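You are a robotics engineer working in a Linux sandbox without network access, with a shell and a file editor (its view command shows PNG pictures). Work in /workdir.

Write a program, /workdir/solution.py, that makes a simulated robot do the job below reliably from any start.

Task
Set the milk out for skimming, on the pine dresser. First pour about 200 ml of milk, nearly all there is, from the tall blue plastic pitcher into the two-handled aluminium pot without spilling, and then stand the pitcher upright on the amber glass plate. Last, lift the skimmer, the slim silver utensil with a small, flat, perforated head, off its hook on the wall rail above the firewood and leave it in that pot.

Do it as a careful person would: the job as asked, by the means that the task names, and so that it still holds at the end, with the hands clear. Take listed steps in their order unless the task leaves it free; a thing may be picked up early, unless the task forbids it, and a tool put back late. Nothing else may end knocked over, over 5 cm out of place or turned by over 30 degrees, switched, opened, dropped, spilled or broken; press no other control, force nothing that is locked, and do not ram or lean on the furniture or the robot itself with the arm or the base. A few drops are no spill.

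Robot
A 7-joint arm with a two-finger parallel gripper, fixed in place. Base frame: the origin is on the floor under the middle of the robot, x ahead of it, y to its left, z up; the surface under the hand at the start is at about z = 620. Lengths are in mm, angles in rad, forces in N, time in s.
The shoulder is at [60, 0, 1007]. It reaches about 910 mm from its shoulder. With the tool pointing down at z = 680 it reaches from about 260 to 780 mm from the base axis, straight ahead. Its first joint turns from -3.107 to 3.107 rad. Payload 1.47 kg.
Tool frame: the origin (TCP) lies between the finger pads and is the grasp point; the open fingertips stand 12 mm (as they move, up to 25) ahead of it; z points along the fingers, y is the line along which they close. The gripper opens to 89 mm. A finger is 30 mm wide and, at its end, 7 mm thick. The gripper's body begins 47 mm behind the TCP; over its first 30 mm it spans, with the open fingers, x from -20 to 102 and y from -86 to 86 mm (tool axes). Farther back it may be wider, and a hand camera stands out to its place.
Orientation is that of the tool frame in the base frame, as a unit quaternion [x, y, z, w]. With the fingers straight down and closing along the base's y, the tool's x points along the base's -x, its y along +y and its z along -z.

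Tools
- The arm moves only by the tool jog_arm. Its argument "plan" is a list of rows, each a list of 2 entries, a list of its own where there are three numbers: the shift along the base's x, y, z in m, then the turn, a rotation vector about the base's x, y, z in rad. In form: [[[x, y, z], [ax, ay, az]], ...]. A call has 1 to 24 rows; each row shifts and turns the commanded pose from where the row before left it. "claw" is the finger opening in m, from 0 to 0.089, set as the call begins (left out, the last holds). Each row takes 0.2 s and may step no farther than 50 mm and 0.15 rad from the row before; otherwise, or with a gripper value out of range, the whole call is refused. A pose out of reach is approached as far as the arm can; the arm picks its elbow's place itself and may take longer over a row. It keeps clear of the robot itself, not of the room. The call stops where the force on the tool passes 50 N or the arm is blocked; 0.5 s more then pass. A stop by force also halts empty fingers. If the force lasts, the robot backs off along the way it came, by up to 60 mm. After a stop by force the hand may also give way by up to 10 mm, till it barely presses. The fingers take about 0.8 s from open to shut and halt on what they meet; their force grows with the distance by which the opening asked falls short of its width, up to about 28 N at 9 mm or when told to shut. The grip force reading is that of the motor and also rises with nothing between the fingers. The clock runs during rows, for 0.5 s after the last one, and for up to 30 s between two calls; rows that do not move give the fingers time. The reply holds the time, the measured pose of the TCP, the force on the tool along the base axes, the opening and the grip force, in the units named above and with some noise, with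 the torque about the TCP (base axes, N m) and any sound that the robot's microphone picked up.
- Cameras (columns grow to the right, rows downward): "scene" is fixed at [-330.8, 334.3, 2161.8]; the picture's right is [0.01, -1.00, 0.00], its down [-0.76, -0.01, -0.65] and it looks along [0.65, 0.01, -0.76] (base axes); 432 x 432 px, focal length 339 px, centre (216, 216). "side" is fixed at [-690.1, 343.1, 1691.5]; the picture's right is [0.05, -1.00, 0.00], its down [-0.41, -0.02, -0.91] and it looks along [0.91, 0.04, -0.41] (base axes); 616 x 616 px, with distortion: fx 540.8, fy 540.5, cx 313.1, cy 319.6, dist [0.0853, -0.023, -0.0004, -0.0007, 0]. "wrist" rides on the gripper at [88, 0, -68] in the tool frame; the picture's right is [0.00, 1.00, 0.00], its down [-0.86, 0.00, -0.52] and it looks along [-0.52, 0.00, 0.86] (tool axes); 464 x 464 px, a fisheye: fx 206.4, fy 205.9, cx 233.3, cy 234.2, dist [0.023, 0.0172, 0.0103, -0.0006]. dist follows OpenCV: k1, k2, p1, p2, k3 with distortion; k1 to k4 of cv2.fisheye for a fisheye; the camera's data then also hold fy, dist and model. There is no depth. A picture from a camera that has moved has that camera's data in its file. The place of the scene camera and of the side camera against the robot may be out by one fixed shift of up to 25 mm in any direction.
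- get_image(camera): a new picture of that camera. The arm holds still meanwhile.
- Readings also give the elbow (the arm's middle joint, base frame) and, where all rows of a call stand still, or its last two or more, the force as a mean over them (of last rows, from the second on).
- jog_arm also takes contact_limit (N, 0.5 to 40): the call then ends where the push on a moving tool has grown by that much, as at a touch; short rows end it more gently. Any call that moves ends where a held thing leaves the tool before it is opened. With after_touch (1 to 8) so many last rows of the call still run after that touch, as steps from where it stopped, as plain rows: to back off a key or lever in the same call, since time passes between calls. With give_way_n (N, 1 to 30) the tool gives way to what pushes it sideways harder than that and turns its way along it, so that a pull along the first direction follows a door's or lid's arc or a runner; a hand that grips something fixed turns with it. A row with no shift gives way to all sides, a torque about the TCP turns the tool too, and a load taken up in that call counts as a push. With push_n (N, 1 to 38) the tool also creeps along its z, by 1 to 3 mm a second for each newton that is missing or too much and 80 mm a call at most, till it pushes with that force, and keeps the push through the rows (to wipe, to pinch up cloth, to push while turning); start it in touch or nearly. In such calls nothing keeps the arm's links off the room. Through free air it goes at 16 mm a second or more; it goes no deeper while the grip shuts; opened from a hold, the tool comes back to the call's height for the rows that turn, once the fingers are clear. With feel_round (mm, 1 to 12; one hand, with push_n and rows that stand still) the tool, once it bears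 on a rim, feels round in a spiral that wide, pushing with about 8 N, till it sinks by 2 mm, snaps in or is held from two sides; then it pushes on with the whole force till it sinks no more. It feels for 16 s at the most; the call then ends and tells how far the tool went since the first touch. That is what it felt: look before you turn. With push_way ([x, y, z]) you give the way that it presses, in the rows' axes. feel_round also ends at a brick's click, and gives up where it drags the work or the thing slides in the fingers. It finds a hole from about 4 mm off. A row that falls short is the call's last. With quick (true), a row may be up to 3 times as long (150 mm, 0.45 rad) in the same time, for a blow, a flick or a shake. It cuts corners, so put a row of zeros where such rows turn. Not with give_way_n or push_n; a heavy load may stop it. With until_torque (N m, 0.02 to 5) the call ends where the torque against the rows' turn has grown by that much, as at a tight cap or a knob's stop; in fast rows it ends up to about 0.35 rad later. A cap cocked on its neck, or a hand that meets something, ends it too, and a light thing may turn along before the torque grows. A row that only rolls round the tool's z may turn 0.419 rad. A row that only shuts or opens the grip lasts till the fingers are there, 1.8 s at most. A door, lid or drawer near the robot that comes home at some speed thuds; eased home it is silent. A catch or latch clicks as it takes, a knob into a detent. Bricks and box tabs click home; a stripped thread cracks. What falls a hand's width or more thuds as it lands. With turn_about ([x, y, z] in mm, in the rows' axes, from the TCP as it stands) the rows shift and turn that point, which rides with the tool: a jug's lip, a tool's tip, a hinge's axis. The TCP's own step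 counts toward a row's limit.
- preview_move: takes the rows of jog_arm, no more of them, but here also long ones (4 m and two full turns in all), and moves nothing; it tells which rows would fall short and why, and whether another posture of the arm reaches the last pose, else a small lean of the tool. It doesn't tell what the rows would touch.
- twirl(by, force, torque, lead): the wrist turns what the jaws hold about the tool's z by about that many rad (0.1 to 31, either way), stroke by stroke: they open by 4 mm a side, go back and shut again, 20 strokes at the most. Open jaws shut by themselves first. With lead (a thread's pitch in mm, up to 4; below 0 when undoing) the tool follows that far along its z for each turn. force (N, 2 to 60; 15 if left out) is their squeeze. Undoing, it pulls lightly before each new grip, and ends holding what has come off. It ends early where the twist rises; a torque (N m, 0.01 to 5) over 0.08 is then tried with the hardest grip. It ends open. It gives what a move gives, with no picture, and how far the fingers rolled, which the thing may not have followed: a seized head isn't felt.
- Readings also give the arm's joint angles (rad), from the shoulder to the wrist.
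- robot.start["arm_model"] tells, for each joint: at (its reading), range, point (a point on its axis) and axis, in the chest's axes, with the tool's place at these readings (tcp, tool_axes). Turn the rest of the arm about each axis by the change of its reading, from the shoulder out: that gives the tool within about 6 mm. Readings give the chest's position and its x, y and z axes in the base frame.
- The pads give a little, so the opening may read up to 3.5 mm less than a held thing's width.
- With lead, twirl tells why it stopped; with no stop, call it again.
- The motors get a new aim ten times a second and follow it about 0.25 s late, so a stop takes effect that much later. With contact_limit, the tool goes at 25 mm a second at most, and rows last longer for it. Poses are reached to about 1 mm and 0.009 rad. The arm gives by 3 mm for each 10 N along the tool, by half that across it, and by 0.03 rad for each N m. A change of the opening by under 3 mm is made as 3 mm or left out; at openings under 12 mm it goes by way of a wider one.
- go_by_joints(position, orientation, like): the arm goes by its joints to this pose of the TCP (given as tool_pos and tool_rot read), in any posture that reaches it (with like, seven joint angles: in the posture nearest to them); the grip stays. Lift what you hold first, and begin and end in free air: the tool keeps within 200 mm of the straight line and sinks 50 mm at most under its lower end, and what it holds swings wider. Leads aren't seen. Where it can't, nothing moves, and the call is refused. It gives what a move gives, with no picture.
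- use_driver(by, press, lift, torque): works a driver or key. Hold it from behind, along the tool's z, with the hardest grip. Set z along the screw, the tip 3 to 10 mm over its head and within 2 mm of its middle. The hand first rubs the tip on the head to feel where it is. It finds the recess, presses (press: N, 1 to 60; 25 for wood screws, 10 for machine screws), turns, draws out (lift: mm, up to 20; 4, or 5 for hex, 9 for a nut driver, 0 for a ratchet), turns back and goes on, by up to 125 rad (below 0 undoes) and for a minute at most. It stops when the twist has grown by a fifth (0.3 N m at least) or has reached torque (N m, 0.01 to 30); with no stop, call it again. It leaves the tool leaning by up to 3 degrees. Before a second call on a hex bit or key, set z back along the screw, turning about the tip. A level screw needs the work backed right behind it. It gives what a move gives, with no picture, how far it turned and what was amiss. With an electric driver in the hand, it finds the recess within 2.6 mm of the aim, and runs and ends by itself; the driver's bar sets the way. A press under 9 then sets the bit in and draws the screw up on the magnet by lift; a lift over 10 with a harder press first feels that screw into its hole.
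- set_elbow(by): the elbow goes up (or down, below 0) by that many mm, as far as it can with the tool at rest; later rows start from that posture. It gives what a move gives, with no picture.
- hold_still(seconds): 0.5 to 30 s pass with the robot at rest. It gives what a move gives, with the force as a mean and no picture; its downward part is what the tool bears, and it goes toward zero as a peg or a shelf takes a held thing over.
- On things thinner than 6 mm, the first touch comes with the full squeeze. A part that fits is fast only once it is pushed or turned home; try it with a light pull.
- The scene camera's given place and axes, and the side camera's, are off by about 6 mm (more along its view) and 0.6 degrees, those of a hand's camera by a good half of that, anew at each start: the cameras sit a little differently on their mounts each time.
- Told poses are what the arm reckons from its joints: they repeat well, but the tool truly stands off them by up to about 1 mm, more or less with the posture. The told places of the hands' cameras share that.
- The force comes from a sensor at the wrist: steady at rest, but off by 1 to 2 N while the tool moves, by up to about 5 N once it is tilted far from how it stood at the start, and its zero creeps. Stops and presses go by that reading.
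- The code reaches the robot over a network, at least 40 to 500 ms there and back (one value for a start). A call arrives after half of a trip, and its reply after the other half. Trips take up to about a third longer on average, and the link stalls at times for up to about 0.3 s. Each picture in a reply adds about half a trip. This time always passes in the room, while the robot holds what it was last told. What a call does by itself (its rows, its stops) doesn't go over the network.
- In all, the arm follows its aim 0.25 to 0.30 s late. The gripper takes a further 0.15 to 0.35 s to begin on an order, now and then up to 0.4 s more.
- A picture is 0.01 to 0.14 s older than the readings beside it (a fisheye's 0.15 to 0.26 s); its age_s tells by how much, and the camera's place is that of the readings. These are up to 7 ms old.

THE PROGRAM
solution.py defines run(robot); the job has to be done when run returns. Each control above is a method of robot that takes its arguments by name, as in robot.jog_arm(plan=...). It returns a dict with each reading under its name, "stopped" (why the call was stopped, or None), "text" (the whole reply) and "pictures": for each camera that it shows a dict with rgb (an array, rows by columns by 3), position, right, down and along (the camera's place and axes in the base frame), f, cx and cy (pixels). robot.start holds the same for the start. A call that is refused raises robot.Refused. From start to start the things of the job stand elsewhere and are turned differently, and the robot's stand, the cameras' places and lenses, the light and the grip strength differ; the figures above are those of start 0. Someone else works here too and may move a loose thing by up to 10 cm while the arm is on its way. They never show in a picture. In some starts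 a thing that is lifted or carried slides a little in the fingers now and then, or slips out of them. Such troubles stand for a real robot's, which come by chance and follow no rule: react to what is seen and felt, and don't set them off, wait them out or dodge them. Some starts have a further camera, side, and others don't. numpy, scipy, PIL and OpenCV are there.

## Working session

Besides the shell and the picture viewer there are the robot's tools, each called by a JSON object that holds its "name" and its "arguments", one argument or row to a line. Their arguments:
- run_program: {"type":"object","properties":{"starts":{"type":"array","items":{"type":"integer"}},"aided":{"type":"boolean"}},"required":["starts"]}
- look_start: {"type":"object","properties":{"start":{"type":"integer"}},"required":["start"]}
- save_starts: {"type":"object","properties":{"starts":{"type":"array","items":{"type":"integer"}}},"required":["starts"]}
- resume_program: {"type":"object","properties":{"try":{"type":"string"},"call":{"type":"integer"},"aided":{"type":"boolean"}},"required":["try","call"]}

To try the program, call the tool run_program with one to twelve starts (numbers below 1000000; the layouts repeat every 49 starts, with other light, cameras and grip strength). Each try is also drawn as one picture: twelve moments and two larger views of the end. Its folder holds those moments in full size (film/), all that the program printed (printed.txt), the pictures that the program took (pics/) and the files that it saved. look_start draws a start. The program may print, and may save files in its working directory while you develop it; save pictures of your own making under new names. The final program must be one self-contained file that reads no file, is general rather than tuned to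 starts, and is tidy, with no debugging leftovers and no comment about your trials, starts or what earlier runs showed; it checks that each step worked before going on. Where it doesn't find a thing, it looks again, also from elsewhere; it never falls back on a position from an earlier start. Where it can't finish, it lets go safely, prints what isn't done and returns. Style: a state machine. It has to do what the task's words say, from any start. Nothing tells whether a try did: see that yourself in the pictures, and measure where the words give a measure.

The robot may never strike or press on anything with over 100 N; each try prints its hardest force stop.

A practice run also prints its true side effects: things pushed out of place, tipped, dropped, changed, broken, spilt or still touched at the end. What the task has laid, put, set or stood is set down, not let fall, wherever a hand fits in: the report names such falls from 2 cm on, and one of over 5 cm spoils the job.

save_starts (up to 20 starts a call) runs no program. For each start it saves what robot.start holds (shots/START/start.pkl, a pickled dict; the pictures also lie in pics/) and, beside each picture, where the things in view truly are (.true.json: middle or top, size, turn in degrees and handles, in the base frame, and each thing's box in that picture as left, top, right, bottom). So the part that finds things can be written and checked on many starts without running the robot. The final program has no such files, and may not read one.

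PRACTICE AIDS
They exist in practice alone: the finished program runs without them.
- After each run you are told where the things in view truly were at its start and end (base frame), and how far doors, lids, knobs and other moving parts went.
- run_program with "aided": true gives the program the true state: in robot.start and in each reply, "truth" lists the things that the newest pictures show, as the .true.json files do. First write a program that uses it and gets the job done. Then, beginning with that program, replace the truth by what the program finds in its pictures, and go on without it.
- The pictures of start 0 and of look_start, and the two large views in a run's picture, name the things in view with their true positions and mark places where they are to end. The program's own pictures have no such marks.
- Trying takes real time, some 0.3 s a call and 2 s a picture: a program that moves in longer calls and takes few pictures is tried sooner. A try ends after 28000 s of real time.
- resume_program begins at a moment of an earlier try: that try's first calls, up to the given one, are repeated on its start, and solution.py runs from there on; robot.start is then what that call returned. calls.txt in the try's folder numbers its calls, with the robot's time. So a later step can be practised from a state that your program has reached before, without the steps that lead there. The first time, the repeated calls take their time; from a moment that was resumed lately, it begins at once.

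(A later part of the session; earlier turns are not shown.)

```bash
cd /workdir && cat src/40_arm.py src/50_ways.py
```

```text
# ---------------------------------------------------------------- the robot

STILL = [[0, 0, 0], [0, 0, 0]]


class Trouble(Exception):
    """A step has not worked."""


class NoWay(Trouble):
    """No clear path is found for a step."""


class Arm:
    """The robot's controls, with its latest readings and what is known of its cameras' errors."""

    def __init__(self, robot):
        self.robot, self.reply = robot, robot.start
        self.fixed_cameras, self.errors = [name for name in robot.start["pictures"] if name != "wrist"], {}

    @property
    def pose(self):
        return Pose(self.reply["tool_pos"], Rotation.from_quat(self.reply["tool_rot"]).as_matrix())

    @property
    def joints(self):
        return np.array(self.reply["joint angles"], float)

    @property
    def opening(self):
        return self.reply["gripper_width"]

    def jog(self, rows, **options):
        """Sends the rows; False if the arm was stopped on its way."""
        for i in range(0, len(rows), 24):
            self.reply = self.robot.jog_arm(plan=rows[i:i + 24], **options)
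            if self.reply["stopped"]:
                return False
        return True

    def attempt(self, path, step=40.0, turn=0.12, **options):
        """Moves through these poses, by at most step (mm) and turn (rad) a row; False if stopped."""
        p, R = densify([self.pose, *path], step, turn)
        spins = Rotation.from_matrix(R[1:] @ R[:-1].transpose(0, 2, 1)).as_rotvec()
        return self.jog([[d.tolist(), w.tolist()] for d, w in zip(np.diff(p, axis=0) / 1000, spins)], **options)

    def is_at(self, pose, mm, angle):
        return np.linalg.norm(self.pose.p - pose.p) < mm and np.linalg.norm(self.pose.turn_to(pose)) < angle

    def follow(self, path, step=40.0, turn=0.12, **options):
        if not self.attempt(path, step, turn, **options):
            raise Trouble(f"the arm was stopped: {self.reply['stopped']}")
        if not self.is_at(path[-1], 12.0, 0.06):
            raise Trouble("the arm fell short of its goal")

    def settle(self, goal):
        """Takes out what is left of the error after a move."""
        if not self.is_at(goal, 0.8, 0.008):
            self.follow([goal], 10.0, 0.05)

    def take_posture(self, pose, joints):
        self.reply = self.robot.go_by_joints(position=pose.p.tolist(), like=joints.tolist(),
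                                             orientation=Rotation.from_matrix(pose.R).as_quat().tolist())

    def set_opening(self, mm):
        self.jog([STILL] * 6, claw=mm / 1000)

    def wait(self, seconds):
        self.reply = self.robot.hold_still(seconds=seconds)

    def load(self, count):
        """The downward force on the tool. Its offset changes with each move, so many are averaged."""
        forces = []
        for i in range(count):
            if not self.jog([[[0, 0, 0.001 * (-1) ** i], [0, 0, 0]]] + [STILL] * 3):
                raise Trouble(f"the weighing was stopped: {self.reply['stopped']}")
            forces.append(-self.reply.get("mean force", self.reply["wrist_force"])[2])
        return float(np.mean(forces))

    def picture(self, camera):
        return self.robot.get_image(camera=camera)["pictures"][camera]

    def shot(self):
        """A picture of the wrist camera with the arm at rest, the tool's pose and the opening."""
        self.wait(0.5)
        return self.picture("wrist"), self.pose, self.opening

    def look(self):
        picture, tool, opening = self.shot()
        return View(picture, self.errors["wrist"], tool, opening)

    def fixed_views(self):
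        return [View(self.picture(name), self.errors[name]) for name in self.fixed_cameras]


# ---------------------------------------------------------------- grips and ways

RIM_DEPTH, HANDLE_HOLD, CARRY_HEIGHT, HOVER = 28.0, 93.0, 40.0, 65.0
# By tilt (degrees): how far the lip stays short of the pot's middle, and how high over its rim.
LIP_PATH = np.array([(0, 140, 50), (30, 108, 55), (45, 78, 57), (60, 32, 57), (75, 27, 47), (90, 22, 33),
                     (110, 15, 33)], float)
# The ring's way off its hook: out from the wall, up, and the skimmer's swing (degrees).
UNHOOK_PATH = ((0, 0, 0), (0, 7, 3), (12, 10.5, 10), (15.5, 13.5, 13), (18.5, 17.5, 14), (20.5, 22, 14), (24, 25, 14),
               (34, 30, 13), (55, 30, 8), (125, 0, 8))
RING = (SKIMMER_RING - SKIMMER_TIP) * UP


def rim_grip(around, side, lean):
    """The tool in the pitcher's frame, pinching its wall from above."""
    radius = PITCHER_R - 3.5 - 4.0 * abs(lean)
    return pointing(radius * heading(around) + (PITCHER_H - RIM_DEPTH) * UP, around + side * np.pi / 2, lean)


def handle_grip(lean):
    """The tool in the pitcher's frame, pinching the upright bar of its handle."""
    return pointing((HANDLE_OUT + 2, 0, HANDLE_HOLD), np.pi, lean)


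def is_secure(grip):
    """Whether the pads still lie well on the pitcher's handle or on its wall."""
    if np.linalg.norm(HANDLE_LINE - grip.p, axis=1).min() < 15:
        return True
    return math.hypot(*grip.p[:2]) < PITCHER_R + 12 and grip.p[2] < PITCHER_H - 13


def backed(pose, by):
    return pose.shifted(-by * pose.R[:, 2])


def drawn_back(pose, by, up):
    """The pose moved back on the level, and up."""
    return pose.shifted(up * UP - by * heading(azimuth(pose.R[:, 2])))


class Pour(namedtuple("Pour", "aim way lip extra")):
    """Tipping the pitcher toward the azimuth way, over the place lip of its rim, into a pot at aim."""

    def pitcher(self, tilt):
        short, over = (np.interp(tilt, LIP_PATH[:, 0], LIP_PATH[:, k]) for k in (1, 2))
        lip = level(self.aim, TOP + POT_H + over + self.extra * np.clip(tilt / 90, 0, 1)) - short * heading(self.way)
        return yawed(lip, self.way, rad(tilt)) @ yawed((-PITCHER_R, 0, -PITCHER_H), -self.lip)

    def path(self, grip, first, last, every):
        tilts = np.linspace(first, last, max(1, math.ceil(abs(last - first) / every)) + 1)
        return [self.pitcher(t) @ grip for t in tilts]


def leaning_skimmer(pot, way, lean, spin):
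    """The skimmer's poses over the pot, in it, and on its floor with the bar leaning on the rim toward way."""
    turned = yawed((0, 0, 0), way, lean) @ yawed((0, 0, 0), spin) @ Pose(-SKIMMER_HEAD_R * UP)
    face = abs(turned.R[2, 0])
    height = POT_FLOOR + SKIMMER_HEAD_R * math.sqrt(1 - face ** 2) + 4 * face
    out = POT_R - 2 - 9 / math.cos(lean) - (POT_H - height) * math.tan(lean)
    return [turned.shifted(level(pot, TOP + height + up) + r * heading(way))
            for r, up in ((min(out, 5), POT_H + 30), (min(out, 5), 40), (out, 14), (out, 0))]


class Kitchen:
    """Where things are known to be, and the ways to do each step of the job among them."""

    def __init__(self, model):
        self.model, self.planner = model, Planner(model, Pose())
        self.pitcher = self.pot = self.plate = self.skimmer = None
        self.postures, self.obstacles = [], []

    @property
    def room(self):
        return self.planner.room

    @property
    def ready(self):
        """A pose in the open air over the dresser's corner."""
        return pointing(self.room((30, 80, 1220)), self.toward(30), rad(30))

    def toward(self, degrees):
        """The azimuth that lies this far to the left of the way to the wall."""
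        return azimuth(self.room.R[:, 0]) + rad(degrees)

    def rules(self, pitcher=None, **others):
        """Keeping clear of the things on the dresser, among them a pitcher in this pose."""
        drums = list(self.obstacles)
        if self.pot is not None:
            drums += [Drum(self.pot.p, POT_R - 4, POT_R, TOP, TOP + POT_H)]
            drums += [Drum(self.pot((x, y, 0)), -100, 21, TOP + 98, TOP + POT_H - 6) for x in (-97, 97) for y in (-13, 13)]
        if self.plate is not None:
            drums.append(Drum(self.plate, -100, PLATE_R + 4, TOP, TOP + PLATE_H))
        if pitcher is not None:
            foot = pitcher.p[2]
            drums += [Drum(pitcher.p, -100, PITCHER_R, foot, foot + PITCHER_H),
                      Drum(pitcher((70, 0, 0)), -100, 18, foot + HANDLE_BOTTOM, foot + HANDLE_TOP + 5)]
        return Rules(drums, **others)

    def note_skimmer(self, way):
        """From now on the skimmer's bar leans out of the pot toward this azimuth."""
        self.obstacles += [Drum(self.pot.p + out * heading(way), -100, 32, TOP + out + 25, TOP + out + 95)
                           for out in (70, 120, 170)]

    def carrying(self, grip):
        return self.rules(load=grip.inv()(PITCHER_POINTS))

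    def afresh(self, step):
        """A step from the ready pose, with the choice of the arm's posture there."""
        return step._replace(options=[o._replace(posture=q) for q in self.postures for o in step.options])

    def travels(self, start, goals, **others):
        """To one of these poses, the first ones being preferred."""
        options = [Option(0.3 * i, [path]) for i, goal in enumerate(goals) for path in self.planner.routes(start, goal)]
        return Step(options, [self.rules(self.pitcher, balls=OPEN_HAND_BALLS, **others)])

    def retreats(self, start):
        """Away from whatever lies between the fingers."""
        goals = (backed(start, 70), drawn_back(start, 65, 15), backed(start, 40), start.shifted(70 * UP))
        return Step([Option(3 * i, [[start, goal]]) for i, goal in enumerate(goals)], [self.rules()])

    def rim_grips(self, start, sequel):
        """To take the pitcher by its rim; sequel(start, grip) is what has to be done with it."""
        options = []
        for around, side, lean in itertools.product(range(45, 316, 15), (1, -1), (0, 12, -12, 22, -22)):
            grip = rim_grip(rad(around), side, rad(lean))
            goal = self.pitcher @ grip
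            options += [Option((lean / 10) ** 2, [path, [path[-1], goal, goal.shifted(CARRY_HEIGHT * UP)]], grip)
                        for path in turns(start, goal.shifted((HOVER + 5) * UP))]
        return Step(options, [self.rules(self.pitcher, balls=OPEN_HAND_BALLS), self.rules()],
                    lambda option: sequel(option.legs[1][-1], option.info))

    def righted(self, start, grip):
        """The tool's pose that holds the pitcher upright where it is, at carrying height."""
        pitcher = start @ grip.inv()
        return yawed(level(pitcher.p, TOP + CARRY_HEIGHT), azimuth(pitcher.R[:, 0])) @ grip

    def pours(self, start, grip):
        """To bring the pitcher to the pot and to tip it."""
        here, around, options = self.righted(start, grip), azimuth(grip.p), []
        side = np.sign(grip.R[:, 0] @ heading(around + np.pi / 2))
        for gap, way, (aside, extra) in itertools.product((120, 145, 105, 170), range(-135, -14, 15),
                                                          ((0, 0), (18, 0), (0, 20), (18, 20))):
            lip = around - side * rad(gap)
            if abs(wrap(lip)) > rad(50):
                pour = Pour(self.pot.p - aside * self.room.R[:, 0], self.toward(way), lip, extra)
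                tipping = pour.path(grip, 0, 90, 15.0)
                options += [Option(0.06 * (aside + extra), [[start, *path], tipping], pour) for path in turns(here, tipping[0])]
        return Step(options, [self.carrying(grip)] * 2)

    def set_downs(self, start, grip, for_handle=True):
        """To stand the pitcher on the open dresser: close by, or so that it can go on by its handle."""
        here, bare, places = self.righted(start, grip), self.rules(), []
        held = here @ grip.inv()
        yaws = [self.toward(180 + turn) for turn in (-10, 10, 30, 50, 70)] if for_handle else [azimuth(held.R[:, 0])]
        spots = self.room(corners(range(70, 221, 25), range(70, 461, 26), (TOP,)))
        for spot, yaw in itertools.product([level(held.p, TOP), *spots], yaws):
            free = min(apart(spot, drum.centre) - drum.outer for drum in bare.drums) - PITCHER_R
            if free > 5 and self.room.inv()(spot)[:2].min() > PITCHER_R + 3:
                reach = apart(yawed(spot, yaw)(grip.p), self.model.shoulder)
                places.append(((max(0, 40 - free) / 15) ** 2 + (max(0, reach - 590) / 40) ** 2
                               + apart(spot, held.p) / (200 if for_handle else 30), yawed(spot, yaw)))
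        crowding = sum(self.planner.crowding([pitcher @ hold for _, pitcher in places], bare)
                       for hold in [grip] + [handle_grip(rad(48))] * for_handle)
        options = []
        for i in np.argsort(crowding + [cost for cost, _ in places])[:40]:
            cost, pitcher = places[i]
            goal = pitcher @ grip
            for rise in (0, 70):
                over, there = goal.shifted((CARRY_HEIGHT + rise) * UP), here.shifted(level(pitcher.p - held.p, rise))
                options += [Option(cost + rise / 15, [[start, here, *way], [over, goal, backed(goal, HOVER + 5)]], pitcher)
                            for way in turns(there, over) + turns(here.shifted(rise * UP), over)]
        sequel = (lambda option: self.afresh(self.handle_grips(self.ready, option.info))) if for_handle else None
        return Step(options, [self.carrying(grip), bare], sequel)

    def handle_grips(self, start, pitcher):
        """To take the pitcher by its handle: only a hand that lies that flat fits under the shelf."""
        options = []
        for lean in (48, 40, 32, 58, 68):
            grip = handle_grip(rad(lean))
            goal = pitcher @ grip
            near, lifted = backed(goal, HOVER), level(goal.p, TOP + CARRY_HEIGHT + HANDLE_HOLD)
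            options += [Option(abs(lean - 48) / 20, [path + [near], [near, goal, Pose(lifted, goal.R)]], grip)
                        for path in turns(start, backed(near, 30).shifted(70 * UP))]
        return Step(options, [self.rules(pitcher), self.rules()], lambda option: self.stands(option.legs[1][-1], option.info))

    def stands(self, start, grip):
        """To stand the pitcher on the plate."""
        here, options = self.righted(start, grip), []
        for turn, short in itertools.product(range(-15, 61, 15), (0, 6)):
            goal = yawed(level(self.plate, TOP + PLATE_FLOOR) - short * self.room.R[:, 0], self.toward(180 + turn)) @ grip
            over = goal.shifted((CARRY_HEIGHT - PLATE_FLOOR) * UP)
            options += [Option(short / 4, [[start, here, over], [over, goal, away]])
                        for away in (backed(goal, HOVER), drawn_back(goal, 60, 8))]
        return Step(options, [self.carrying(grip), self.rules()])

    def unhooking(self, grip):
        """The tool's way from the skimmer's place, off its hook and into the open."""
        return [self.skimmer @ yawed(RING + (-out, 0, up), 0, rad(swing)) @ Pose(-RING) @ grip for out, up, swing in UNHOOK_PATH]

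    def skimmer_grips(self, start):
        """To take the skimmer by its bar, with its ring in view, off its hook; the pads may turn it as they shut."""
        options = []
        for height, lean, turn in itertools.product(range(270, 149, -12), range(80, 121, 8), (0, -10, -18)):
            grip = pointing((0, 0, height), 0, rad(lean)) @ Pose((0, 0, -BAR_DEPTH))
            hidden = unit(grip.inv()(RING) - CAMERA_AT) @ CAMERA_ALONG < math.cos(rad(56))
            path = self.unhooking(yawed((0, 0, 0), rad(turn)) @ grip)
            near = backed(path[0], 70)
            options.append(Option(((270 - height) / 50) ** 2 + ((lean - 80) / 20) ** 2 + (turn / 14) ** 2 + 3 * hidden,
                                  [[start, near], [near, *path]], grip))
        return Step(options, [Rules([], balls=OPEN_HAND_BALLS), Rules([], (WALL, SHELVES))],
                    lambda option: self.insertions(option.legs[1][-1], option.info))

    def insertions(self, start, grip):
        """To lean the skimmer in the pot."""
        bare = self.rules(self.pitcher)
        loaded = bare._replace(load=grip.inv()(SKIMMER_POINTS))
        costs, paths, options = [], [], []
        for facing, spin, lean in itertools.product(range(-30, 121, 15), range(-135, 181, 45), (42, 34, 27, 20)):
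            costs.append((42 - lean) / 14 + 1.5 * abs(math.sin(rad(spin))))
            paths.append([p @ grip for p in leaning_skimmer(self.pot.p, self.toward(facing - spin), rad(lean), rad(spin))])
        crowding = sum(self.planner.crowding([path[k] for path in paths], rules)
                       for k, rules in ((0, loaded), (2, loaded), (3, bare)))
        for i in np.argsort(crowding + costs)[:50]:
            above, inside, near, rest = paths[i]
            away = backed(rest, 55).shifted(10 * UP)
            turned = Rotation.from_rotvec(start.turn_to(above) / 2).as_matrix() @ start.R
            vias = [[Pose(self.room((x, -150, (start.p[2] + above.p[2]) / 2 + 20)), turned)] for x in (60, 170)]
            options += [Option(costs[i], [[start, *via, above.shifted(20 * UP), above], [above, inside, near],
                                          [near, rest, away, drawn_back(away, 115, 50)]], rest @ grip.inv())
                        for via in vias + [[]]]
        return Step(options, [loaded, loaded, bare])
```

```bash
cd /workdir && cat src/60_job.py
```

```text
# ---------------------------------------------------------------- the job

MILK_ML, NEWTON_PER_ML = 200.0, 0.0101
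WEIGH_TILT, BRIM_TILT, FIRST_TILT, LAST_TILT = 55.0, 64.0, 81.0, 98.0
# About how much milk (ml) stays in the pitcher at a tilt (degrees).
TILTS, MILK_KEPT = np.array([(70, 215), (75, 160), (80, 105), (84, 58), (87, 33), (90, 18), (LAST_TILT, 0)], float).T
POUR, STAND, SKIMMER = "pour the milk", "stand the pitcher on the plate", "leave the skimmer in the pot"
MAX_FAILURES, MAX_STATES = 6, 150


class Job:
    """A state machine: each state is a method that does one step, checks it and names the next."""

    def __init__(self, robot):
        self.robot, self.arm, self.home = robot, Arm(robot), Arm(robot)
        self.kitchen = Kitchen(ArmModel(robot.start))
        self.planner = self.kitchen.planner
        self.holding = self.grip = self.pouring = self.twist = self.full_load = None
        self.poured, self.tilt = 0.0, FIRST_TILT
        self.to_do = [POUR, STAND, SKIMMER]

    def run(self):
        state, failures = self.look_around, Counter()
        for _ in range(MAX_STATES):
            self.planner.whim = 2.0 * failures[state]
            try:
                state = state()
            except (Trouble, self.robot.Refused) as trouble:
                print(f"{state.__name__}: {trouble}")
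                failures[state] += 1
                state = self.recover if failures[state] < MAX_FAILURES else None
            if not state:
                break
        self.let_go()
        print("not done: " + "; ".join(self.to_do) if self.to_do else "done", f"(about {self.poured:.0f} ml poured)")

    # ---- moving and looking

    def plan(self, ways, what):
        """The best way to do a step; ways(pose) gives the step from that pose of the tool.

        An empty hand goes by way of the ready pose if the step is easier from another posture.
        """
        kitchen = self.kitchen
        best = self.planner.best(self.arm.joints, ways(self.arm.pose))
        if not self.holding and (not best or best.cost > 12):
            other = self.planner.best(self.arm.joints, kitchen.afresh(ways(kitchen.ready)))
            if other and (not best or other.cost + 3 < best.cost):
                self.take_posture(kitchen.ready, other.posture)
                return other
        if not best:
            raise NoWay(f"no clear way {what}")
        return best

    def take_posture(self, pose, joints):
        """Takes the empty hand to a place in the open, and there gives the arm this posture."""
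        goals = [pointing(pose.p, self.kitchen.toward(turn), rad(30)) for turn in (30, -30, 90)]
        way = self.planner.best(self.arm.joints, self.kitchen.travels(self.arm.pose, goals))
        if not way:
            raise NoWay("no clear way into the open")
        self.arm.follow(way.legs[0][1:])
        self.arm.take_posture(pose, joints)

    def views_from(self, viewpoints):
        """A view from each viewpoint that the empty hand can reach; a viewpoint is a choice of poses."""
        for poses in viewpoints:
            try:
                way = self.plan(partial(self.kitchen.travels, goals=poses), "to look")
            except NoWay:
                continue
            self.arm.follow(way.legs[0][1:], claw=0.089)
            yield self.arm.look()

    def views_down_at(self, place, heights):
        """Views from above this place, as nearly as the shelves allow."""
        room = self.kitchen.room
        spot = room(np.minimum(room.inv()(place), (180, np.inf, np.inf)))
        hands = [pointing((0, 0, 0), azimuth(spot - self.kitchen.model.shoulder) + rad(turn), rad(lean))
                 for turn, lean in itertools.product((0, -35, 35, -70), (32, 45))]
        return self.views_from([hand.shifted(level(spot, TOP + height) - hand(CAMERA_AT)) for hand in hands]
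                               for height in heights)

    def pot_has_moved(self, views):
        """Whether these views show the pot only elsewhere than it was; its place is then taken as it is seen."""
        known = self.kitchen.pot
        seen = [pot for view in views if (pot := find_pot([view], Pose(known.p), (115, 115)))]
        if not seen or any(apart(pot.p, known.p) < 10 for pot in seen):
            return False
        self.kitchen.pot = seen[0]
        return True

    def check_pot(self, views):
        if self.pot_has_moved(views):
            raise Trouble("the pot is not where it was")

    # ---- holding

    def grasp(self, thing, grip, goal):
        self.arm.follow([goal], 10.0, contact_limit=6)
        self.arm.settle(goal)
        self.arm.set_opening(0)
        self.holding, self.grip = thing, grip
        self.check_hold()

    def holds(self):
        return 9.0 < self.arm.opening < 24.0 if self.holding == "skimmer" else 1.5 < self.arm.opening < 15.0

    def check_hold(self):
        if not self.holds():
            raise Trouble(f"the {self.holding} is not in the fingers, they stand {self.arm.opening:.1f} mm apart")

    def release(self, *away):
        self.arm.set_opening(40)
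        self.holding = self.pouring = None
        if away:
            self.arm.follow(away, 12.0)

    def has_slid(self, view):
        """Whether the held thing has moved in the fingers; the grip is then taken as it is seen."""
        self.check_hold()
        if self.holding == "pitcher":
            seen, points, least = held_pitcher(view, self.grip), PITCHER_POINTS, 10
        else:
            seen, points, least = held_skimmer(view, self.grip), SKIMMER_POINTS, 18
        if not seen:
            raise Trouble(f"the {self.holding} is not seen in the fingers")
        shift = np.linalg.norm(seen.inv()(points) - self.grip.inv()(points), axis=1).max()
        if shift < least:
            return False
        print(f"the {self.holding} has slid in the fingers by up to {shift:.0f} mm")
        self.grip = seen
        if self.holding == "pitcher" and not is_secure(seen):
            raise Trouble("the pitcher is about to slip out")
        return True

    def carry(self, path, stretch):
        """Takes the held thing along the path and looks at it after each stretch; False once it has slid."""
        for goal in path:
            if self.arm.is_at(goal, 3.0, 0.03):
                continue
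            p, R = densify([self.arm.pose, goal], stretch, stretch / 160)
            for pose in map(Pose, p[1:], R[1:]):
                self.arm.follow([pose], 22.0)
                if self.has_slid(self.arm.look()):
                    return False
        return True

    def lower(self, goal, early):
        """Lowers the held thing toward the pose goal till it touches; False if that is more than early (mm) too soon."""
        self.arm.follow([goal.shifted((early + 6) * UP)], 12.0, 0.06)
        untouched = self.arm.attempt([goal.shifted(-14 * UP)], 2.5, contact_limit=2.5)
        self.check_hold()
        if untouched:
            raise Trouble(f"the {self.holding} has found nothing to rest on")
        return self.arm.pose.p[2] - goal.p[2] < early

    def set_down(self, leg, early):
        _, goal, away = leg
        pitcher = goal @ self.grip.inv()
        if not self.lower(goal, early):
            self.kitchen.obstacles.append(Drum(pitcher.p, -100, 30, TOP, TOP + early))
            raise Trouble("the pitcher has met something on its way down")
        self.kitchen.pitcher = pitcher
        self.release(away)

    def tip(self, tilt, every=4.0, **options):
        """Tips the pitcher to this tilt, by so many degrees a row, or back."""
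        now = math.degrees(math.acos(min(1.0, (self.arm.pose @ self.grip.inv()).R[2, 2])))
        self.arm.follow(self.pouring.path(self.grip, now, tilt, every)[1:], 20.0, 0.08, **options)
        if tilt == 0:
            self.pouring = None

    # ---- states: getting to know the place

    def look_around(self):
        """Calibrates the wrist camera on the fingers and finds the dresser, the shelves and the rail."""
        kitchen, arm, home, pictures = self.kitchen, self.arm, self.home, self.robot.start["pictures"]
        shots = [(pictures["wrist"], home.pose, home.opening)]
        for turn in (0, 55, 110, -55):
            ways = [Option(0, [path]) for path in turns(arm.pose, pointing(home.pose.p, rad(turn), rad(35)))]
            if way := self.planner.best(arm.joints, Step(ways, [Rules([], ())])):
                arm.follow(way.legs[0][1:], claw=0.089)
                shots.append(arm.shot())
            if len(shots) < 3:
                continue
            error = arm.errors["wrist"] = find_mount_error(shots)
            room = find_room([View(pictures[name]) for name in arm.fixed_cameras],
                             [View(picture, error, tool, opening) for picture, tool, opening in shots])
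            if room:
                self.planner.room = room
                for _, joints in self.planner.rank(arm.joints, kitchen.travels(arm.pose, [kitchen.ready]))[:1]:
                    kitchen.postures = [kitchen.model.swivelled(joints, by) for by in (0.0, 0.8, 1.5)]
                    return self.survey
        raise Trouble("the dresser is not found")

    def survey(self):
        """Finds the pitcher, the pot and the plate, and goes on with the first step that is not done."""
        kitchen, views = self.kitchen, []
        viewpoints = ([pointing(kitchen.room((x, y, 1200)), kitchen.toward(turn), rad(lean))
                       for turn, lean in ((20, 32), (45, 32), (70, 32), (0, 32), (45, 45))]
                      for x, y in ((10, 260), (90, 130), (40, 420), (110, 300), (0, 60)))
        for view in self.views_from(viewpoints):
            views.append(view)
            if len(views) > 1 and self.take_stock(views):
                break
        else:
            raise Trouble("the pot, the plate and the upright pitcher are not all seen")
        if POUR in self.to_do:
            return self.take_by_rim
        on_plate = apart(kitchen.pitcher.p, kitchen.plate) < 22
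        self.to_do = [SKIMMER] if on_plate else [STAND, SKIMMER]
        return self.take_skimmer if on_plate else self.take_by_handle

    def take_stock(self, views):
        """Notes where these views show the things, if they show them all; the fixed cameras are calibrated on them."""
        kitchen, arm = self.kitchen, self.arm
        room = refine_room(views, kitchen.room, 35.0)
        pitcher, pot = room and find_pitcher(views, room, kitchen.plate), room and find_pot(views, *on_dresser(room))
        if not (pitcher and pot):
            return False
        plate = find_plate([view.without(pitcher(PITCHER_HULL), pot(POT_HULL)) for view in views], *on_dresser(room))
        if plate is None:
            return False
        self.planner.room, kitchen.pitcher, kitchen.pot, kitchen.plate = room, pitcher, pot, plate
        for name in arm.fixed_cameras:
            if name not in arm.errors:
                pictures = self.robot.start["pictures"][name], arm.picture(name)
                arm.errors[name] = find_camera_error([View(picture) for picture in pictures], room, pitcher, pot)
        return True

    def sight_pitcher(self):
        """Finds the pitcher and its handle from above."""
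        kitchen = self.kitchen
        for view in self.views_down_at(kitchen.pitcher.p, (390, 440)):
            if seen := find_pitcher([view], kitchen.room, kitchen.plate):
                moved, kitchen.pitcher = apart(seen.p, kitchen.pitcher.p), seen
                if moved > 30:
                    break
                return
        raise Trouble("the pitcher is not seen where it was")

    def take_pitcher(self, plan, opening):
        """Goes up to the pitcher, sees that it is still there, and grips it."""
        kitchen = self.kitchen
        self.arm.follow(plan.legs[0][1:], claw=opening / 1000)
        view = self.arm.look()
        seen = find_pitcher([view], kitchen.room, kitchen.plate)
        if not seen or apart(seen.p, kitchen.pitcher.p) > 9:
            kitchen.pitcher = seen or kitchen.pitcher
            raise Trouble("the pitcher is not seen where it was")
        self.check_pot([view.without(seen(PITCHER_HULL))])
        self.grasp("pitcher", plan.info, plan.legs[1][1])

    # ---- states: the milk

    def take_by_rim(self):
        kitchen, to_pour = self.kitchen, POUR in self.to_do
        self.sight_pitcher()
        ways = partial(kitchen.rim_grips, sequel=kitchen.pours if to_pour else kitchen.set_downs)
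        self.take_pitcher(self.plan(ways, "to take the pitcher by its rim"), 50)
        return self.bring_to_pot if to_pour else self.set_aside

    def bring_to_pot(self):
        """Brings the pitcher over the pot, tipped but not yet running, and weighs it there."""
        if self.pouring:
            self.tip(0)
        plan = self.plan(partial(self.kitchen.pours, grip=self.grip), "to pour")
        if not self.carry(plan.legs[0][1:], 80.0):
            return self.bring_to_pot
        self.check_pot(self.arm.fixed_views())
        self.pouring = plan.info
        for tilt in (20, 40, WEIGH_TILT):
            self.tip(tilt)
            if self.has_slid(self.arm.look()):
                return self.bring_to_pot
        self.full_load = self.arm.load(30) + self.poured * NEWTON_PER_ML
        return self.pour

    def pour(self):
        """Pours one portion, weighs what has gone, and picks the tilt for the next."""
        if self.has_slid(self.arm.look()):
            return self.bring_to_pot
        self.check_pot(self.arm.fixed_views())
        self.tip(BRIM_TILT)
        self.tip(self.tilt, 0.6)
        self.arm.wait(4.0)
        self.tip(WEIGH_TILT)
        self.check_hold()
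        self.poured = (self.full_load - self.arm.load(24)) / NEWTON_PER_ML
        print(f"{self.poured:.0f} ml poured at a tilt of {self.tilt:.0f} degrees")
        if self.poured > MILK_ML - 12 or self.tilt >= LAST_TILT:
            self.to_do.remove(POUR)
            return self.set_aside
        keep = np.interp(self.tilt, TILTS, MILK_KEPT) - 0.9 * (MILK_ML - self.poured)
        self.tilt = min(self.tilt + 7, np.interp(keep, MILK_KEPT[::-1], TILTS[::-1]))
        return self.pour

    # ---- states: the pitcher

    def set_aside(self):
        """Stands the pitcher on the open dresser, turned so that its handle can be taken."""
        if self.pouring:
            self.has_slid(self.arm.look())
            self.tip(0)
            self.has_slid(self.arm.look())
        plan = self.plan(partial(self.kitchen.set_downs, grip=self.grip), "to set the pitcher aside")
        if not self.carry(plan.legs[0][1:], 80.0):
            return self.set_aside
        self.set_down(plan.legs[1], 14)
        return self.take_by_handle

    def take_by_handle(self):
        self.sight_pitcher()
        try:
            plan = self.plan(partial(self.kitchen.handle_grips, pitcher=self.kitchen.pitcher), "to the handle")
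        except NoWay:
            return self.take_by_rim
        self.take_pitcher(plan, 45)
        return self.stand_on_plate

    def stand_on_plate(self):
        kitchen = self.kitchen
        plan = self.plan(partial(kitchen.stands, grip=self.grip), "to the plate")
        if not self.carry(plan.legs[0][1:], 45.0):
            return self.stand_on_plate
        view = self.arm.look().without((self.arm.pose @ self.grip.inv())(PITCHER_HULL), kitchen.pot(POT_HULL))
        plate = find_plate([view], Pose(kitchen.plate), (115, 115))
        if plate is not None and apart(plate, kitchen.plate) > 18:
            kitchen.plate = plate
            raise Trouble("the plate is not where it was")
        self.set_down(plan.legs[1], 12)
        return self.survey

    # ---- states: the skimmer

    def sight_skimmer(self):
        """Finds the skimmer among the things on the rail."""
        kitchen, room = self.kitchen, self.kitchen.room
        viewpoints = ([pointing(room((x, y, z)), kitchen.toward(-10), rad(lean)) for lean in (100, 88, 76)]
                      for x, y, z in ((170, -470, 1440), (130, -350, 1420), (150, -600, 1420), (210, -520, 1460)))
        for view in self.views_from(viewpoints):
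            ahead = room @ Pose((RAIL_X, room.inv()(view.at)[1], SKIMMER_TIP))
            if seen := find_skimmer(view, ahead, (4, 260), by_head=True):
                kitchen.skimmer = seen
                return
        raise Trouble("the skimmer is not seen on the rail")

    def take_skimmer(self):
        kitchen = self.kitchen
        self.take_posture(self.home.pose, self.home.joints)
        self.sight_skimmer()
        plan = self.plan(kitchen.skimmer_grips, "to take the skimmer")
        approach = kitchen.skimmer.inv() @ plan.legs[1][1]
        for standoff, step in ((70, 30.0), (20, 12.0)):
            self.arm.follow([backed(kitchen.skimmer @ approach, standoff)], step, claw=0.06)
            seen = find_skimmer(self.arm.look(), kitchen.skimmer, (14, 14), by_head=False)
            if not seen:
                raise Trouble("the skimmer is not seen ahead of the fingers")
            kitchen.skimmer = seen
        self.twist = approach @ plan.info.inv()
        self.grasp("skimmer", plan.info, kitchen.skimmer @ approach)
        return self.unhook

    def unhook(self):
        if not self.arm.attempt(self.kitchen.unhooking(self.twist @ self.grip)[1:], 6.0, 0.04, contact_limit=6):
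            self.hang_back()
            raise Trouble("the skimmer has not come freely off its hook")
        self.has_slid(self.arm.look())
        return self.bring_skimmer

    def bring_skimmer(self):
        """Takes the skimmer over the pot, lowers it till it leans on the rim, and lets go."""
        kitchen = self.kitchen
        plan = self.plan(partial(kitchen.insertions, grip=self.grip), "to the pot")
        if not self.carry(plan.legs[0][1:], 300.0) or self.pot_has_moved(self.arm.fixed_views()):
            return self.bring_skimmer
        (_, inside, _), (_, rest, *away) = plan.legs[1:]
        self.arm.follow([inside], 15.0, 0.06, contact_limit=4)
        if not self.lower(rest, 22):
            raise Trouble("the skimmer has not come down on the pot's floor")
        kitchen.note_skimmer(azimuth(plan.info.R[:, 2]))
        self.release()
        self.arm.attempt(away, 12.0)
        return self.check_skimmer

    def check_skimmer(self):
        for view in self.views_down_at(self.kitchen.pot.p, (500, 580, 440)):
            pot = find_pot([view], Pose(self.kitchen.pot.p), (115, 115))
            if pot and skimmer_in_pot(view, pot):
                self.to_do.remove(SKIMMER)
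                return None
        print("the skimmer is not seen in the pot")
        return None

    # ---- states: when a step has not worked

    def recover(self):
        """Gets what is held into safety, or backs away if the fingers are empty, to look at everything again."""
        if not (self.holding and self.holds()):
            self.release()
            if way := self.planner.best(self.arm.joints, self.kitchen.retreats(self.arm.pose)):
                self.arm.attempt(way.legs[0][1:], 12.0, contact_limit=8)
            return self.survey if self.kitchen.postures else self.look_around
        if self.holding == "pitcher":
            return self.put_down
        lowest = (self.arm.pose @ self.grip.inv())(SKIMMER_POINTS)[:, 2].min()
        self.arm.attempt([self.arm.pose.shifted(max(0.0, TOP + POT_H + 25 - lowest) * UP)], 10.0, contact_limit=8)
        self.pot_has_moved(self.arm.fixed_views())
        return self.bring_skimmer

    def put_down(self):
        """Stands the pitcher on the dresser close by, by touch."""
        if self.pouring:
            self.tip(0, contact_limit=8)
        plan = self.plan(partial(self.kitchen.set_downs, grip=self.grip, for_handle=False), "to put the pitcher down")
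        self.arm.follow(plan.legs[0][1:], 15.0, 0.08)
        self.set_down(plan.legs[1], 30)
        return self.survey

    def hang_back(self):
        """Takes the skimmer back onto its hook, the way it came off."""
        off_hook = self.kitchen.unhooking(self.twist @ self.grip)
        distances = [np.linalg.norm(pose.p - self.arm.pose.p) for pose in off_hook]
        way_back = off_hook[int(np.argmin(distances))::-1]
        if min(distances) > 50:
            ways = partial(self.kitchen.travels, goals=way_back[:1], load=self.grip.inv()(SKIMMER_POINTS))
            self.arm.follow(self.plan(ways, "back to the rail").legs[0][1:], 22.0)
        self.arm.attempt(way_back, 6.0, 0.04, contact_limit=8)
        self.release(backed(self.arm.pose, 70))

    def let_go(self):
        """Leaves what is still held in a safe place, or failing that where it comes to rest below."""
        with suppress(Trouble, self.robot.Refused):
            if self.holding and self.holds():
                (self.put_down if self.holding == "pitcher" else self.hang_back)()
        if self.holding:
            self.arm.attempt([Pose(level(self.arm.pose.p, TOP), self.arm.pose.R)], 4.0, contact_limit=3)
            self.release()


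def run(robot):
    Job(robot).run()
```

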